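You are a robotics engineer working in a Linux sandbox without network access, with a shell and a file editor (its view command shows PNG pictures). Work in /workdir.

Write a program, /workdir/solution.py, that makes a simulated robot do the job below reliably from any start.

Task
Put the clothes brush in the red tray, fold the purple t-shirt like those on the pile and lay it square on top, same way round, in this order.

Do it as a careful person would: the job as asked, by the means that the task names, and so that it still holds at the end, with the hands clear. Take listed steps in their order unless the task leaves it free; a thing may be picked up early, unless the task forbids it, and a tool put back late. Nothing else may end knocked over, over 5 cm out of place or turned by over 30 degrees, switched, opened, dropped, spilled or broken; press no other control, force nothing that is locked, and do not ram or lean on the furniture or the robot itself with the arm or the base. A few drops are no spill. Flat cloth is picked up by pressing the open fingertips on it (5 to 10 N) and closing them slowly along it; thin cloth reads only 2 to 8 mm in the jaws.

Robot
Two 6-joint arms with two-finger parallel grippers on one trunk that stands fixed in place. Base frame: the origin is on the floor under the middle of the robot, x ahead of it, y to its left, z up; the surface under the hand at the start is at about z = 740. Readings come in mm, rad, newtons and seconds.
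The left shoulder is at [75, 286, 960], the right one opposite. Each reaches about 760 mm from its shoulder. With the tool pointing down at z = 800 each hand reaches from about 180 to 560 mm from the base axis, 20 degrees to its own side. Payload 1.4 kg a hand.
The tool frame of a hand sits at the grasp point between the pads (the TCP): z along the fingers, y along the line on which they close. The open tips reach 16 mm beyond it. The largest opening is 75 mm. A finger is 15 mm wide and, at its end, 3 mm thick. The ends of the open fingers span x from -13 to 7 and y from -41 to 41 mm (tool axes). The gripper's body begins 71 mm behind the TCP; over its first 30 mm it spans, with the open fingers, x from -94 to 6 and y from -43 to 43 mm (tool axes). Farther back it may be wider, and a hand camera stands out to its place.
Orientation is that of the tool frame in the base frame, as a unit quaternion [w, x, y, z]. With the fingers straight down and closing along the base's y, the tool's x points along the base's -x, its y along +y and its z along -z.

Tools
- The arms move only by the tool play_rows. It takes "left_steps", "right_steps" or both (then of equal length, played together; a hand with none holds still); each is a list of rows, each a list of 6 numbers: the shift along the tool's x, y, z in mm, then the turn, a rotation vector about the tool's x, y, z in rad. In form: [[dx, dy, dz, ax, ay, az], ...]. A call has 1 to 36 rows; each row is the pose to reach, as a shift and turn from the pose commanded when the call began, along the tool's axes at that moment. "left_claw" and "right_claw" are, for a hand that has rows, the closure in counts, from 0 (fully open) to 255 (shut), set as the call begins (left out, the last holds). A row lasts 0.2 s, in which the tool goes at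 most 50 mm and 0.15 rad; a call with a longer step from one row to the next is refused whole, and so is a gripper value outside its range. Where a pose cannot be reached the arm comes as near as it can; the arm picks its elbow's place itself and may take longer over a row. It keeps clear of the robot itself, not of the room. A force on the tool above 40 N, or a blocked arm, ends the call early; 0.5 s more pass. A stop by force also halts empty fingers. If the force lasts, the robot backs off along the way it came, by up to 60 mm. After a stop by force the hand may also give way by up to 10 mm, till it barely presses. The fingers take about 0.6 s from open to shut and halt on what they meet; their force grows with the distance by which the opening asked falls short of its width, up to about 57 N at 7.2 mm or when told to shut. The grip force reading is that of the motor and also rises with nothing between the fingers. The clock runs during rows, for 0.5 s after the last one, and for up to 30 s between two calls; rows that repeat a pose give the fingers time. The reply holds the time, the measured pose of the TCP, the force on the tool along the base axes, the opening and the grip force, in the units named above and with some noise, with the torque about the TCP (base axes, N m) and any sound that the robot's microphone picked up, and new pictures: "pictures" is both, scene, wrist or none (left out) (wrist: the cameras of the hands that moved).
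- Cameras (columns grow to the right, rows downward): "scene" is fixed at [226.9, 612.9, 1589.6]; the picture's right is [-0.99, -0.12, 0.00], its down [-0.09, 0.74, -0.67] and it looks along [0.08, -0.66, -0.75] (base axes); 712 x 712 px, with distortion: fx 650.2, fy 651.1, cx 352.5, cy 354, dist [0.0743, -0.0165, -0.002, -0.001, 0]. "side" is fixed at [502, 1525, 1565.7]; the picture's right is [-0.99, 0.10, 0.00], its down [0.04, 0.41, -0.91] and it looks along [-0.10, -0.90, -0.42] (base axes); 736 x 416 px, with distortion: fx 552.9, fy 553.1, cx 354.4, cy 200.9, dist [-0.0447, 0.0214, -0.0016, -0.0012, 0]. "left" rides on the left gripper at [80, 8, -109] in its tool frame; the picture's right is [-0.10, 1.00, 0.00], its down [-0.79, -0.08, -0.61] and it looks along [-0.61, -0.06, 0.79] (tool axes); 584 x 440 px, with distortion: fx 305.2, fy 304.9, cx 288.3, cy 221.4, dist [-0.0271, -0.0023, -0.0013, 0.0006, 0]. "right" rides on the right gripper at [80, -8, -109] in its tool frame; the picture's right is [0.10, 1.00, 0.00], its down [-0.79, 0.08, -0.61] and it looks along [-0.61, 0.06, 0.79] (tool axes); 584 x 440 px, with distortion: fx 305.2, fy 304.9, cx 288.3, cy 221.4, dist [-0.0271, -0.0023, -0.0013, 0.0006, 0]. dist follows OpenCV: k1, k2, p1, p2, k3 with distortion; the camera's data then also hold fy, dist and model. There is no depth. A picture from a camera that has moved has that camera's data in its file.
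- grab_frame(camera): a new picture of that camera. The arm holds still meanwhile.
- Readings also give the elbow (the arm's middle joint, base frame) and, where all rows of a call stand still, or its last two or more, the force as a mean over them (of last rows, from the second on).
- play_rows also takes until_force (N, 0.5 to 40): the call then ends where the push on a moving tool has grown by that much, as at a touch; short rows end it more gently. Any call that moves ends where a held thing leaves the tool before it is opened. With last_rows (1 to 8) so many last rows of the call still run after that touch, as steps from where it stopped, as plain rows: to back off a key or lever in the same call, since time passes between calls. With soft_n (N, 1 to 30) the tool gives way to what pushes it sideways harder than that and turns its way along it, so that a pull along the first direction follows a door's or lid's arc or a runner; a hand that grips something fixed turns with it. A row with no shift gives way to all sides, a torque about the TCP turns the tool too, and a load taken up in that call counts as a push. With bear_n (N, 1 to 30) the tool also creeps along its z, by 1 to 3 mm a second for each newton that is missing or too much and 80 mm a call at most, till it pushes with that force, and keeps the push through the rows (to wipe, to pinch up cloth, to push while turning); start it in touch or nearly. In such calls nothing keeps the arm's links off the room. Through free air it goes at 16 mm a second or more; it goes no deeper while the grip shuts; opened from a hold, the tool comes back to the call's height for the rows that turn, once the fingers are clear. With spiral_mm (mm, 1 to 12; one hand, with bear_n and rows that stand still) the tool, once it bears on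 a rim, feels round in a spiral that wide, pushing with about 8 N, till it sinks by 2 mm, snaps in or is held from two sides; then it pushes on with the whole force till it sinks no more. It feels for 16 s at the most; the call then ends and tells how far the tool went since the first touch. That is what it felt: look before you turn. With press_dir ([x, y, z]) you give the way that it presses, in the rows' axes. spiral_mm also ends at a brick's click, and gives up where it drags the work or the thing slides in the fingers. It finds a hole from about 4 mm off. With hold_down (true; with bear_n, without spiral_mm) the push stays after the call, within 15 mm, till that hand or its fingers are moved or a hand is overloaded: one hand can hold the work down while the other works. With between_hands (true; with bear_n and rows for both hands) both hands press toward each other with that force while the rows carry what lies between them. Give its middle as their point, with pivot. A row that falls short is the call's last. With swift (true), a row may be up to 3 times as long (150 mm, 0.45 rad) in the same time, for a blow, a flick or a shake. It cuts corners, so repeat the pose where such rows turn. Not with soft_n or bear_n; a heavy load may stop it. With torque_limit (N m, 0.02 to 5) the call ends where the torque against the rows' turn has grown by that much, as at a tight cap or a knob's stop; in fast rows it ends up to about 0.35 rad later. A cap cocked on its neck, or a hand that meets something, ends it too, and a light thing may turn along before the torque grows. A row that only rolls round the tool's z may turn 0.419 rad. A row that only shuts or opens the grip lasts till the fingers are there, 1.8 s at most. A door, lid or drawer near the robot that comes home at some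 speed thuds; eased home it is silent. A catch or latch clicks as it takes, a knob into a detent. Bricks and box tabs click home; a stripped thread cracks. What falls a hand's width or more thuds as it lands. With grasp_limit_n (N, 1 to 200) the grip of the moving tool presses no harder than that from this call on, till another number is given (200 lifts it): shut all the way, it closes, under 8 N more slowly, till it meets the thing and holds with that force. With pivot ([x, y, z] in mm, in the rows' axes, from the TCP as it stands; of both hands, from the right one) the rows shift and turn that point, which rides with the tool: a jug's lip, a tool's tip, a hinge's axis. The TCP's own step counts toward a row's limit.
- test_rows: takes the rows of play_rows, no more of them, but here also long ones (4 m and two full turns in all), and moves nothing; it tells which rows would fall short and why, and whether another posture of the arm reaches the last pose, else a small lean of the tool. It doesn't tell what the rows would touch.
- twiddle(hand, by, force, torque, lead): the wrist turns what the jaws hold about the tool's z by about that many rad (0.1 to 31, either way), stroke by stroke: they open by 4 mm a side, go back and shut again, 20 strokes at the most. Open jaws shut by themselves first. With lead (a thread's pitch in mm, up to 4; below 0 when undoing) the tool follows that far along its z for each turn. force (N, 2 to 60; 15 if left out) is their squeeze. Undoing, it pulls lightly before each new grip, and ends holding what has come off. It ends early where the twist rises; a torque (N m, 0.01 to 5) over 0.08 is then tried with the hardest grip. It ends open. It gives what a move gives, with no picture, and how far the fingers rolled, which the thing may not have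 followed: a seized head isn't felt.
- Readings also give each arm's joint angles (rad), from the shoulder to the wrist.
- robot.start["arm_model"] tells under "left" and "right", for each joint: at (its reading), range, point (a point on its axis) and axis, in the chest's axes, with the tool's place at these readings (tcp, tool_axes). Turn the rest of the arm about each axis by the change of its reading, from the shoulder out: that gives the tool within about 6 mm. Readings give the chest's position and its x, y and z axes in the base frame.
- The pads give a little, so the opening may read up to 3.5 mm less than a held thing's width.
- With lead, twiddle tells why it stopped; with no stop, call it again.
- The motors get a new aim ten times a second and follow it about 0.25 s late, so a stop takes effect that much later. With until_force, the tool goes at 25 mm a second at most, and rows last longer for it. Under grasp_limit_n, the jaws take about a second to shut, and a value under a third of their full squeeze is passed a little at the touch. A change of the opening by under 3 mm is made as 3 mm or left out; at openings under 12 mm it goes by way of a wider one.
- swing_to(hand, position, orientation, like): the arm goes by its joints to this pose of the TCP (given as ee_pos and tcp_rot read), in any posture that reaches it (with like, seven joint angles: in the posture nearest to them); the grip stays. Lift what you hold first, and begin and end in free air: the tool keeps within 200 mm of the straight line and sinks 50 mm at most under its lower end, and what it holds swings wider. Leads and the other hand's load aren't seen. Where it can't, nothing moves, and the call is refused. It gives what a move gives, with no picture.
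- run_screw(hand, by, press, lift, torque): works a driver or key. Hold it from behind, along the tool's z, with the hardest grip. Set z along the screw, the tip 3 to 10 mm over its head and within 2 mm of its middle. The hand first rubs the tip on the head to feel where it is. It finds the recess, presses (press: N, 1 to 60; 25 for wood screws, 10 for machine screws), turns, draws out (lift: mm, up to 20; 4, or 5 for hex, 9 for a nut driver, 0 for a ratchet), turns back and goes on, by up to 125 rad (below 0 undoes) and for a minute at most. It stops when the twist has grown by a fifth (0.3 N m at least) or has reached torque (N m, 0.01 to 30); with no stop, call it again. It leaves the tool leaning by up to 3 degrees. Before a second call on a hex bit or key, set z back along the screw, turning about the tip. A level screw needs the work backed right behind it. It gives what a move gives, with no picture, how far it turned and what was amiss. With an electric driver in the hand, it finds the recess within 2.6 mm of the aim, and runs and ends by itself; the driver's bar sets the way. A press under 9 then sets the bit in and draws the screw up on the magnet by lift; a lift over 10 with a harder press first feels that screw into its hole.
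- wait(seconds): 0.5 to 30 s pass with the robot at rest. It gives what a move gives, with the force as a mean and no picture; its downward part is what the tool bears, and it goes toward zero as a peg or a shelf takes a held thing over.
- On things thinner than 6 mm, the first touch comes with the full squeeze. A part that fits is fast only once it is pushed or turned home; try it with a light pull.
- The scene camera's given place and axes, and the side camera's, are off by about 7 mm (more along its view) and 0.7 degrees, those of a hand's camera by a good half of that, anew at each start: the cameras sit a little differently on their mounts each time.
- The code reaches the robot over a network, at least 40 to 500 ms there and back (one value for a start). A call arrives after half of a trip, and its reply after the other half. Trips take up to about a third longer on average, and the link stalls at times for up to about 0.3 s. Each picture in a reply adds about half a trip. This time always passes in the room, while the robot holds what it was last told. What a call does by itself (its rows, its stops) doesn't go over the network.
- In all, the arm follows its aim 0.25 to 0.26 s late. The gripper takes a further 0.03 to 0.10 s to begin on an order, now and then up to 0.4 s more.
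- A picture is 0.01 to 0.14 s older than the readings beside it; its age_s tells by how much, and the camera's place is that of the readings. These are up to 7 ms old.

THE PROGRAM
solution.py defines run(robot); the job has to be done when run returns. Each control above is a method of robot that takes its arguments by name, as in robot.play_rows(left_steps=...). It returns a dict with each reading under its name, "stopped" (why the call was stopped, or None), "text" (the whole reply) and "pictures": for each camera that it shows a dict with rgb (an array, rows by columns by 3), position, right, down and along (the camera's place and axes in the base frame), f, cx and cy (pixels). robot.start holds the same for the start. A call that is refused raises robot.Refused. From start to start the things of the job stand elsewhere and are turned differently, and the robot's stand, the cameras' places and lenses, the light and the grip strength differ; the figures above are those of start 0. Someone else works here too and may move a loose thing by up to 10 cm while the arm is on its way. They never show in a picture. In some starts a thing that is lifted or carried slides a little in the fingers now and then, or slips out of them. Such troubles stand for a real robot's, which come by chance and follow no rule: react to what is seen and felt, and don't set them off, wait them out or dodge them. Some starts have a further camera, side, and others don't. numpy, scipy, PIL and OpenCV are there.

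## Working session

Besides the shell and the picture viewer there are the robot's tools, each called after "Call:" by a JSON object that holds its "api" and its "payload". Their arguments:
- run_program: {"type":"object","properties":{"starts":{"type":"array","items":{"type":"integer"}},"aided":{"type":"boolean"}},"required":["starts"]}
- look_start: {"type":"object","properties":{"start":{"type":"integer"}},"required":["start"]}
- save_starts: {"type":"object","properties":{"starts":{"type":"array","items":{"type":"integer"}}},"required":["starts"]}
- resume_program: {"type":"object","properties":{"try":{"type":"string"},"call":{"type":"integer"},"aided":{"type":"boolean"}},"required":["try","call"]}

Start 0 reads:
t: 0.0
left_ee_pos: [264.7, 68.7, 990.3]
left_tcp_rot: [0.002, 0.003, 1.0, 0.002]
left_contact_force: [-0.2, -0.6, -0.7]
left_moment: [-0.02, 0.02, 0.0]
left_gripper_width: 74.9
left_grasp_force: 0.0
left_joint angles: [0.752, 0.26, 0.0, 1.489, 1.393, 1.576, 0.747]
left_elbow: [124.1, 240.0, 1215.0]
right_ee_pos: [243.0, -489.2, 982.3]
right_tcp_rot: [-0.001, 0.002, 1.0, -0.008]
right_contact_force: [0.1, -0.5, 0.1]
right_moment: [0.01, 0.03, -0.01]
right_gripper_width: 74.9
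right_grasp_force: 0.2
right_joint angles: [-0.688, 0.082, 0.0, 1.731, 1.321, 1.583, -0.682]
right_elbow: [92.1, -326.1, 1223.2]
chest position: [-0.1, 0.0, 959.9]
chest axes: [[1.0, -0.0004, 0.0], [0.0004, 1.0, 0.0], [0.0, 0.0, 1.0]]
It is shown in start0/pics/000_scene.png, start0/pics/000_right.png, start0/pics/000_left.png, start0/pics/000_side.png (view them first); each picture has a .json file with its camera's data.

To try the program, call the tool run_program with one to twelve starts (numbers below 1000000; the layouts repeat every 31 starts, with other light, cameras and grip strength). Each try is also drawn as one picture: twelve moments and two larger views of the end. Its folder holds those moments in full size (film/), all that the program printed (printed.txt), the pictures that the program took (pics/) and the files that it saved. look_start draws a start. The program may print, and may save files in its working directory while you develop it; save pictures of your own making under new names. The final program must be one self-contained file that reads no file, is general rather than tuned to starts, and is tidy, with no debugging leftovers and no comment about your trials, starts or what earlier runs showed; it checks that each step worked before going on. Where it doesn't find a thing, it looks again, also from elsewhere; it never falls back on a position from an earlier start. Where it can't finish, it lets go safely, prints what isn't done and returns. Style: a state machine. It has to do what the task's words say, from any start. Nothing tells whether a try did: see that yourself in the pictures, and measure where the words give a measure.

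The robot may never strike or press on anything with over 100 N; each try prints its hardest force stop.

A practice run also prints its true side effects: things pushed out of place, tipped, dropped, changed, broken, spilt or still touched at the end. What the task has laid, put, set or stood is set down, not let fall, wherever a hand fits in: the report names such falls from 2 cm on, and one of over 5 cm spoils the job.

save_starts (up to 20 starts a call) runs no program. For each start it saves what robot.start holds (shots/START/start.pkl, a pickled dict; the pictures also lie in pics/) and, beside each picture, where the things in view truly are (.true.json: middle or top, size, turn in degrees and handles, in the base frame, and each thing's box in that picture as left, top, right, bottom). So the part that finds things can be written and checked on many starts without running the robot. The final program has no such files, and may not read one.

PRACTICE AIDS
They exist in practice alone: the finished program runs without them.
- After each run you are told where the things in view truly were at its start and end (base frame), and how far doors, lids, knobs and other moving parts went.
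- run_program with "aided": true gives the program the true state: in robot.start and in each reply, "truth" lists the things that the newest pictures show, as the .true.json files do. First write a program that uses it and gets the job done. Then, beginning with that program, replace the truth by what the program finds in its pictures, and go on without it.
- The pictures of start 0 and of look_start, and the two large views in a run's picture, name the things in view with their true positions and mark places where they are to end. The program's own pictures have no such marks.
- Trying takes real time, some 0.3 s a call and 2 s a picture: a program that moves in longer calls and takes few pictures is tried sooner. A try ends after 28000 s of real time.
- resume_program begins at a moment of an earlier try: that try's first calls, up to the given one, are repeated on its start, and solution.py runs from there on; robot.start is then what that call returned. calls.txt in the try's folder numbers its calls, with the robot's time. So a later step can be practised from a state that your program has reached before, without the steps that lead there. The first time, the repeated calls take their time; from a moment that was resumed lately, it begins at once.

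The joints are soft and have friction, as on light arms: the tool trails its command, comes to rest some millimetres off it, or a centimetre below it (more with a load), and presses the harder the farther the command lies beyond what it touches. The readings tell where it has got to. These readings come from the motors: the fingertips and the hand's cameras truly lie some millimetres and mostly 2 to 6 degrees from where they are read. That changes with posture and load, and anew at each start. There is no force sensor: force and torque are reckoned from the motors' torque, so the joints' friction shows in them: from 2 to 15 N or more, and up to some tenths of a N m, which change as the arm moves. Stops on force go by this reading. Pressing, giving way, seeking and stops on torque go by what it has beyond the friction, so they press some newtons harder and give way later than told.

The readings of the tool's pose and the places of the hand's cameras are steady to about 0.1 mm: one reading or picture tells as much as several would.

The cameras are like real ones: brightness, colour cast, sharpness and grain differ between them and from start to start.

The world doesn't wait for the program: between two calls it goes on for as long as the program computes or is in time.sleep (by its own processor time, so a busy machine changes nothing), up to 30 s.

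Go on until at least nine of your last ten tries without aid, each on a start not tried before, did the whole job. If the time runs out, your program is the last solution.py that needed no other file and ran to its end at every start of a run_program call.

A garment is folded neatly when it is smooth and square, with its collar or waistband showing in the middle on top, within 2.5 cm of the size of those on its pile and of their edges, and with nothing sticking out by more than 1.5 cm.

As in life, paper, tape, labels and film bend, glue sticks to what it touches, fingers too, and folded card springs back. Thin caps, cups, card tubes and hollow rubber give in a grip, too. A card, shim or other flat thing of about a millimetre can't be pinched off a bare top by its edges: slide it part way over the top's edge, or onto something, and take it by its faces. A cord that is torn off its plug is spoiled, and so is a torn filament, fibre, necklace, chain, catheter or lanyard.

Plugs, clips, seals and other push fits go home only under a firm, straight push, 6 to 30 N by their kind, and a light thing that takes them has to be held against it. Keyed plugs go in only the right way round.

```bash
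cd /workdir; ls -laR . | head -50; nproc; free -g; python3 -c "import numpy, scipy, cv2, PIL; print(numpy.__version__, scipy.__version__, cv2.__version__, PIL.__version__)"; python3 --version; pip list 2>/dev/null
```

```text
.:
total 16
drwxr-xr-x  4 agent agent 4096 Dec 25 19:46 .
drwxr-xr-x 22 root  root  4096 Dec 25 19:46 ..
drwxr-xr-x  2 agent agent 4096 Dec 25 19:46 pics
drwxr-xr-x  3 agent agent 4096 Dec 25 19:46 start0

./pics:
total 8
drwxr-xr-x 2 agent agent 4096 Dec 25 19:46 .
drwxr-xr-x 4 agent agent 4096 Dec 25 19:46 ..

./start0:
total 12
drwxr-xr-x 3 agent agent 4096 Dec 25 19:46 .
drwxr-xr-x 4 agent agent 4096 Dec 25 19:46 ..
drwxr-xr-x 2 agent agent 4096 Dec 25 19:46 pics

./start0/pics:
total 1720
drwxr-xr-x 2 agent agent   4096 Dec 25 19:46 .
drwxr-xr-x 3 agent agent   4096 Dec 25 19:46 ..
-rw-r--r-- 1 agent agent    275 Jan  1  1970 000_left.json
-rw-r--r-- 1 agent agent 344223 Jan  1  1970 000_left.png
-rw-r--r-- 1 agent agent    277 Jan  1  1970 000_right.json
-rw-r--r-- 1 agent agent 262396 Jan  1  1970 000_right.png
-rw-r--r-- 1 agent agent    275 Jan  1  1970 000_scene.json
-rw-r--r-- 1 agent agent 701917 Jan  1  1970 000_scene.png
-rw-r--r-- 1 agent agent    276 Jan  1  1970 000_side.json
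-rw-r--r-- 1 agent agent 416170 Jan  1  1970 000_side.png
2
               total        used        free      shared  buff/cache   available
Mem:               3           0           3           0           0           3
Swap:              0           0           0
2.3.5 1.16.1 4.12.0 12.3.0
Python 3.13.15
```

View /workdir/start0/pics/000_scene.png

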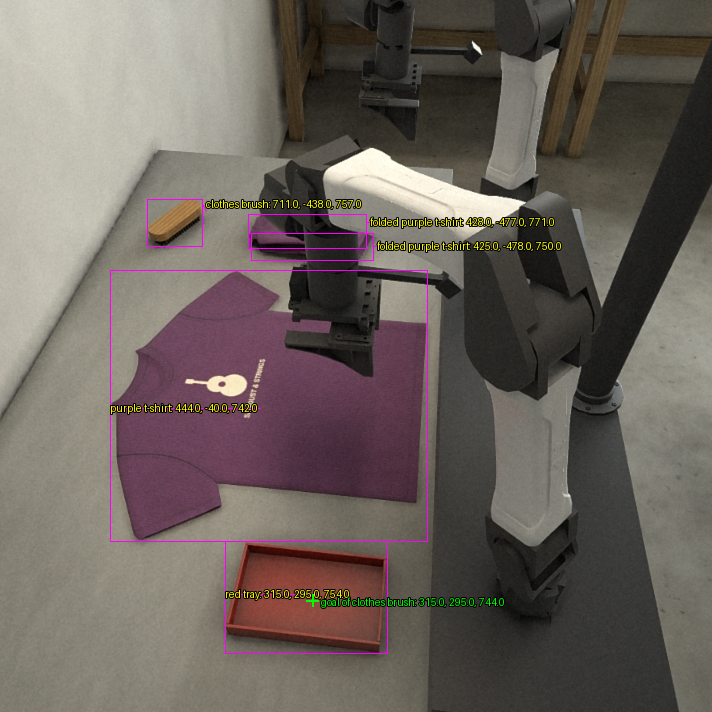

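View /workdir/start0/pics/000_right.png

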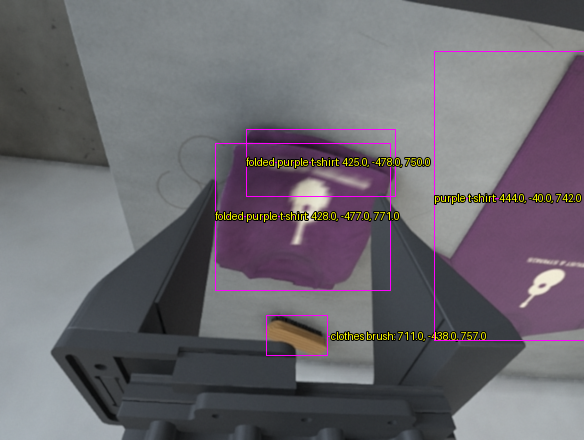

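View /workdir/start0/pics/000_left.png

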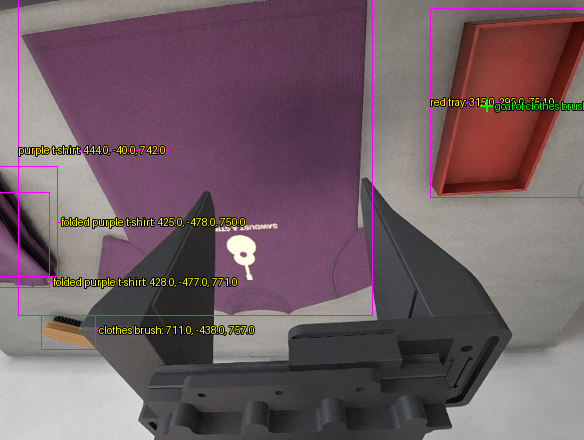

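View /workdir/start0/pics/000_side.png

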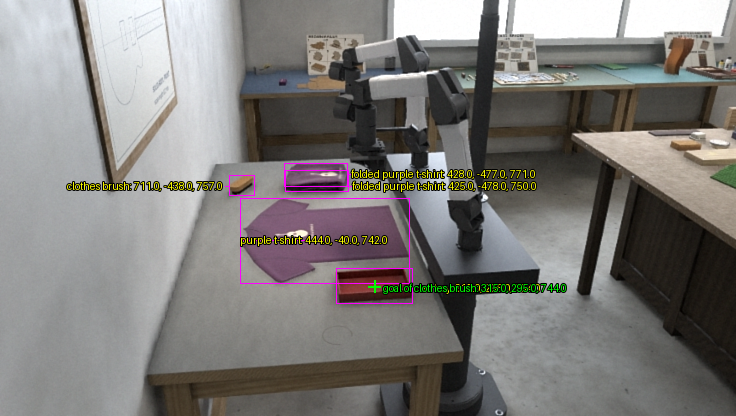

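Call:
{"api": "save_starts", "payload": {"starts": [0,1,2,3,4,5,6,7,8,9,10,11,12,13,14,15,16,17,18,19]}}

```text
shots/0: start.pkl, pics/000_scene.true.json, pics/000_right.true.json, pics/000_left.true.json, pics/000_side.true.json
shots/1: start.pkl, pics/000_scene.true.json, pics/000_right.true.json, pics/000_left.true.json, pics/000_side.true.json
shots/2: start.pkl, pics/000_scene.true.json, pics/000_right.true.json, pics/000_left.true.json, pics/000_side.true.json
shots/3: start.pkl, pics/000_scene.true.json, pics/000_right.true.json, pics/000_left.true.json, pics/000_side.true.json
shots/4: start.pkl, pics/000_scene.true.json, pics/000_right.true.json, pics/000_left.true.json, pics/000_side.true.json
shots/5: start.pkl, pics/000_scene.true.json, pics/000_right.true.json, pics/000_left.true.json, pics/000_side.true.json
shots/6: start.pkl, pics/000_scene.true.json, pics/000_right.true.json, pics/000_left.true.json, pics/000_side.true.json
shots/7: start.pkl, pics/000_scene.true.json, pics/000_right.true.json, pics/000_left.true.json, pics/000_side.true.json
shots/8: start.pkl, pics/000_scene.true.json, pics/000_right.true.json, pics/000_left.true.json, pics/000_side.true.json
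shots/9: start.pkl, pics/000_scene.true.json, pics/000_right.true.json, pics/000_left.true.json, pics/000_side.true.json
shots/10: start.pkl, pics/000_scene.true.json, pics/000_right.true.json, pics/000_left.true.json, pics/000_side.true.json
shots/11: start.pkl, pics/000_scene.true.json, pics/000_right.true.json, pics/000_left.true.json, pics/000_side.true.json
shots/12: start.pkl, pics/000_scene.true.json, pics/000_right.true.json, pics/000_left.true.json, pics/000_side.true.json
shots/13: start.pkl, pics/000_scene.true.json, pics/000_right.true.json, pics/000_left.true.json, pics/000_side.true.json
shots/14: start.pkl, pics/000_scene.true.json, pics/000_right.true.json, pics/000_left.true.json, pics/000_side.true.json
shots/15: start.pkl, pics/000_scene.true.json, pics/000_right.true.json, pics/000_left.true.json, pics/000_side.true.json
shots/16: start.pkl, pics/000_scene.true.json, pics/000_right.true.json, pics/000_left.true.json, pics/000_side.true.json
shots/17: start.pkl, pics/000_scene.true.json, pics/000_right.true.json, pics/000_left.true.json, pics/000_side.true.json
shots/18: start.pkl, pics/000_scene.true.json, pics/000_right.true.json, pics/000_left.true.json, pics/000_side.true.json
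shots/19: start.pkl, pics/000_scene.true.json, pics/000_right.true.json, pics/000_left.true.json, pics/000_side.true.json
```

```bash
cd /workdir; cat start0/pics/*.json; ls -R shots | head -40; ls pics | head -30
```

```text
{"position": [185.2, 77.0, 1099.3], "right": [0.1016, 0.9948, 0.0042], "down": [0.7852, -0.0829, 0.6137], "along": [0.6109, -0.059, -0.7895], "f": 305.2, "cx": 288.3, "cy": 221.4, "fy": 304.9, "dist": [-0.0271, -0.0023, -0.0013, 0.0006, 0], "model": "radial", "age_s": 0.044}{"position": [162.6, -495.3, 1092.9], "right": [-0.0938, 0.9954, -0.015], "down": [0.7895, 0.0835, 0.6081], "along": [0.6066, 0.0452, -0.7937], "f": 305.2, "cx": 288.3, "cy": 221.4, "fy": 304.9, "dist": [-0.0271, -0.0023, -0.0013, 0.0006, 0], "model": "radial", "age_s": 0.045}{"position": [226.9, 612.9, 1589.6], "right": [-0.9927, -0.1202, 0.0], "down": [-0.0896, 0.7401, -0.6665], "along": [0.0801, -0.6617, -0.7455], "f": 650.2, "cx": 352.5, "cy": 354.0, "fy": 651.1, "dist": [0.0743, -0.0165, -0.002, -0.001, 0], "model": "radial", "age_s": 0.058}{"position": [502.0, 1525.0, 1565.7], "right": [-0.9945, 0.105, 0.0], "down": [0.0437, 0.4138, -0.9093], "along": [-0.0955, -0.9043, -0.4161], "f": 552.9, "cx": 354.4, "cy": 200.9, "fy": 553.1, "dist": [-0.0447, 0.0214, -0.0016, -0.0012, 0], "model": "radial", "age_s": 0.055}shots:
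0
1
10
11
12
13
14
15
16
17
18
19
2
3
4
5
6
7
8
9

shots/0:
pics
start.pkl

shots/0/pics:
000_left.json
000_left.png
000_left.true.json
000_right.json
000_right.png
000_right.true.json
000_scene.json
000_scene.png
000_scene.true.json
000_side.json
000_side.png
000_side.true.json
```

Call:
{"api": "save_starts", "payload": {"starts": [20,21,22,23,24,25,26,27,28,29,30]}}

```text
shots/20: start.pkl, pics/000_scene.true.json, pics/000_right.true.json, pics/000_left.true.json, pics/000_side.true.json
shots/21: start.pkl, pics/000_scene.true.json, pics/000_right.true.json, pics/000_left.true.json, pics/000_side.true.json
shots/22: start.pkl, pics/000_scene.true.json, pics/000_right.true.json, pics/000_left.true.json, pics/000_side.true.json
shots/23: start.pkl, pics/000_scene.true.json, pics/000_right.true.json, pics/000_left.true.json, pics/000_side.true.json
shots/24: start.pkl, pics/000_scene.true.json, pics/000_right.true.json, pics/000_left.true.json, pics/000_side.true.json
shots/25: start.pkl, pics/000_scene.true.json, pics/000_right.true.json, pics/000_left.true.json, pics/000_side.true.json
shots/26: start.pkl, pics/000_scene.true.json, pics/000_right.true.json, pics/000_left.true.json, pics/000_side.true.json
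shots/27: start.pkl, pics/000_scene.true.json, pics/000_right.true.json, pics/000_left.true.json, pics/000_side.true.json
shots/28: start.pkl, pics/000_scene.true.json, pics/000_right.true.json, pics/000_left.true.json, pics/000_side.true.json
shots/29: start.pkl, pics/000_scene.true.json, pics/000_right.true.json, pics/000_left.true.json, pics/000_side.true.json
shots/30: start.pkl, pics/000_scene.true.json, pics/000_right.true.json, pics/000_left.true.json, pics/000_side.true.json
```

```bash
cd /workdir; cat shots/0/pics/000_scene.true.json; echo; python3 -c "
import pickle,numpy as np
s=pickle.load(open('shots/0/start.pkl','rb'))
for k,v in s.items():
    if k=='pictures':
        for c,p in v.items():
            print(c,{a:(b.shape if a=='rgb' else b) for a,b in p.items()})
    else: print(k,':',v)
"
```

```text
{"time_s": 0.0, "things": [{"name": "clothes brush", "centre": [711.0, -438.0, 757.0], "size": [44.0, 130.0, 34.0], "yaw": -27.0, "tilt": 0, "foot_top_z": [740.0, 774.0], "box": [147, 199, 202, 246]}, {"name": "red tray", "top": [315.0, 295.0, 744.0], "size": [102.0, 182.0], "yaw": -90.0}, {"name": "purple t-shirt", "centre": [444.0, -40.0, 742.0], "corners": [[184.0, -222.0, 743.0], [571.0, -315.0, 743.0], [571.0, 234.0, 743.0], [184.0, 142.0, 742.0]], "top_z": 747.0, "own_corners": [[184.0, 142.0, 742.0], [184.0, -222.0, 743.0], [571.0, -315.0, 743.0], [571.0, 234.0, 743.0]], "lies_open": 1.0, "neck": [668.0, -40.0, 742.0], "box": [110, 270, 427, 541]}, {"name": "folded purple t-shirt", "centre": [428.0, -477.0, 771.0], "size": [215.0, 244.0, 21.0], "yaw": -96.0, "tilt": 0, "foot_top_z": [761.0, 781.0], "box": [248, 214, 366, 248]}, {"name": "folded purple t-shirt", "centre": [425.0, -478.0, 750.0], "size": [215.0, 244.0, 21.0], "yaw": -99.0, "tilt": 0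, "foot_top_z": [738.0, 762.0], "box": [251, 233, 373, 260]}, {"name": "red tray", "centre": [315.0, 295.0, 754.0], "size": [110.0, 190.0, 28.0], "yaw": -90.0, "tilt": 0, "foot_top_z": [740.0, 768.0], "box": [225, 541, 387, 653]}]}
stopped : None
text : t: 0.0
left_ee_pos: [264.7, 68.7, 990.3]
left_tcp_rot: [0.002, 0.003, 1.0, 0.002]
left_contact_force: [-0.2, -0.6, -0.7]
left_moment: [-0.02, 0.02, 0.0]
left_gripper_width: 74.9
left_grasp_force: 0.0
left_joint angles: [0.752, 0.26, 0.0, 1.489, 1.393, 1.576, 0.747]
left_elbow: [124.1, 240.0, 1215.0]
right_ee_pos: [243.0, -489.2, 982.3]
right_tcp_rot: [-0.001, 0.002, 1.0, -0.008]
right_contact_force: [0.1, -0.5, 0.1]
right_moment: [0.01, 0.03, -0.01]
right_gripper_width: 74.9
right_grasp_force: 0.2
right_joint angles: [-0.688, 0.082, 0.0, 1.731, 1.321, 1.583, -0.682]
right_elbow: [92.1, -326.1, 1223.2]
chest position: [-0.1, 0.0, 959.9]
chest axes: [[1.0, -0.0004, 0.0], [0.0004, 1.0, 0.0], [0.0, 0.0, 1.0]]
t : 0.0
left_ee_pos : [264.7, 68.7, 990.3]
left_tcp_rot : [0.002, 0.003, 1.0, 0.002]
left_contact_force : [-0.2, -0.6, -0.7]
left_moment : [-0.02, 0.02, 0.0]
left_gripper_width : 74.9
left_grasp_force : 0.0
left_joint angles : [0.752, 0.26, 0.0, 1.489, 1.393, 1.576, 0.747]
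left_elbow : [124.1, 240.0, 1215.0]
right_ee_pos : [243.0, -489.2, 982.3]
right_tcp_rot : [-0.001, 0.002, 1.0, -0.008]
right_contact_force : [0.1, -0.5, 0.1]
right_moment : [0.01, 0.03, -0.01]
right_gripper_width : 74.9
right_grasp_force : 0.2
right_joint angles : [-0.688, 0.082, 0.0, 1.731, 1.321, 1.583, -0.682]
right_elbow : [92.1, -326.1, 1223.2]
chest position : [-0.1, 0.0, 959.9]
chest axes : [[1.0, -0.0004, 0.0], [0.0004, 1.0, 0.0], [0.0, 0.0, 1.0]]
scene {'position': array([ 226.9,  612.9, 1589.6]), 'right': array([-0.9927, -0.1202,  0.    ]), 'down': array([-0.0896,  0.7401, -0.6665]), 'along': array([ 0.0801, -0.6617, -0.7455]), 'f': 650.2, 'cx': 352.5, 'cy': 354.0, 'fy': 651.1, 'dist': array([ 0.0743, -0.0165, -0.002 , -0.001 ,  0.    ]), 'model': 'radial', 'age_s': 0.058, 'rgb': (712, 712, 3)}
right {'position': array([ 162.6, -495.3, 1092.9]), 'right': array([-0.0938,  0.9954, -0.015 ]), 'down': array([0.7895, 0.0835, 0.6081]), 'along': array([ 0.6066,  0.0452, -0.7937]), 'f': 305.2, 'cx': 288.3, 'cy': 221.4, 'fy': 304.9, 'dist': array([-0.0271, -0.0023, -0.0013,  0.0006,  0.    ]), 'model': 'radial', 'age_s': 0.045, 'rgb': (440, 584, 3)}
left {'position': array([ 185.2,   77. , 1099.3]), 'right': array([0.1016, 0.9948, 0.0042]), 'down': array([ 0.7852, -0.0829,  0.6137]), 'along': array([ 0.6109, -0.059 , -0.7895]), 'f': 305.2, 'cx': 288.3, 'cy': 221.4, 'fy': 304.9, 'dist': array([-0.0271, -0.0023, -0.0013,  0.0006,  0.    ]), 'model': 'radial', 'age_s': 0.044, 'rgb': (440, 584, 3)}
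side {'position': array([ 502. , 1525. , 1565.7]), 'right': array([-0.9945,  0.105 ,  0.    ]), 'down': array([ 0.0437,  0.4138, -0.9093]), 'along': array([-0.0955, -0.9043, -0.4161]), 'f': 552.9, 'cx': 354.4, 'cy': 200.9, 'fy': 553.1, 'dist': array([-0.0447,  0.0214, -0.0016, -0.0012,  0.    ]), 'model': 'radial', 'age_s': 0.055, 'rgb': (416, 736, 3)}
arm_model : {'left': {'at': [0.75206, 0.26058, 0.0, 1.48807, 1.3926, 1.57638, 0.74752], 'range': [[-2.58309, 3.01942], [-1.53589, 2.05949], [0.0, 0.0], [0.03491, 3.05433], [-1.53589, 1.53589], [0.03491, 3.10669], [-2.05949, 2.05949]], 'point': [[60.0, 300.0, -40.9], [74.6, 286.3, 0.0], [74.6, 286.3, 0.0], [124.3, 239.8, 255.1], [308.1, 67.8, 270.8], [337.0, 40.9, 196.8], [308.3, 68.0, 161.5]], 'axis': [[0.0, 0.0, -1.0], [0.6832, 0.7302, 0.0], [0.0, 0.0, 0.0], [0.6832, 0.7302, 0.0], [0.6832, 0.7302, 0.0], [0.7302, -0.6832, 0.0003], [-0.004, -0.0038, 1.0]], 'slides': [False, False, False, False, False, False, False], 'tcp': [264.8, 68.7, 30.3], 'tool_axes': [[-1.0, 0.0046, -0.004], [0.0046, 1.0, 0.0038], [0.004, 0.0038, -1.0]]}, 'right': {'at': [-0.68696, 0.08168, 0.0, 1.73084, 1.32069, 1.58371, -0.68312], 'range': [[-2.58309, 3.01942], [-1.53589, 2.05949], [0.0, 0.0], [0.03491, 3.05433], [-1.53589, 1.53589], [0.03491, 3.10669], [-2.05949, 2.05949]], 'point': [[60.0, -300.0, -40.9], [75.5, -312.7, 0.0], [75.5, -312.7, 0.0], [92.1, -326.3, 263.1], [287.2, -486.3, 262.7], [318.2, -511.7, 189.1], [287.6, -487.2, 153.4]], 'axis': [[0.0, 0.0, 1.0], [0.6342, 0.7732, 0.0], [0.0, 0.0, 0.0], [0.6342, 0.7732, 0.0], [0.6342, 0.7732, 0.0], [-0.7732, 0.6342, -0.0084], [-0.0017, -0.0153, -0.9999]], 'slides': [False, False, False, False, False, False, False], 'tcp': [243.3, -489.1, 22.5], 'tool_axes': [[-1.0, 0.0039, 0.0016], [0.0039, 0.9999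, -0.0153], [-0.0017, -0.0153, -0.9999]]}}
```

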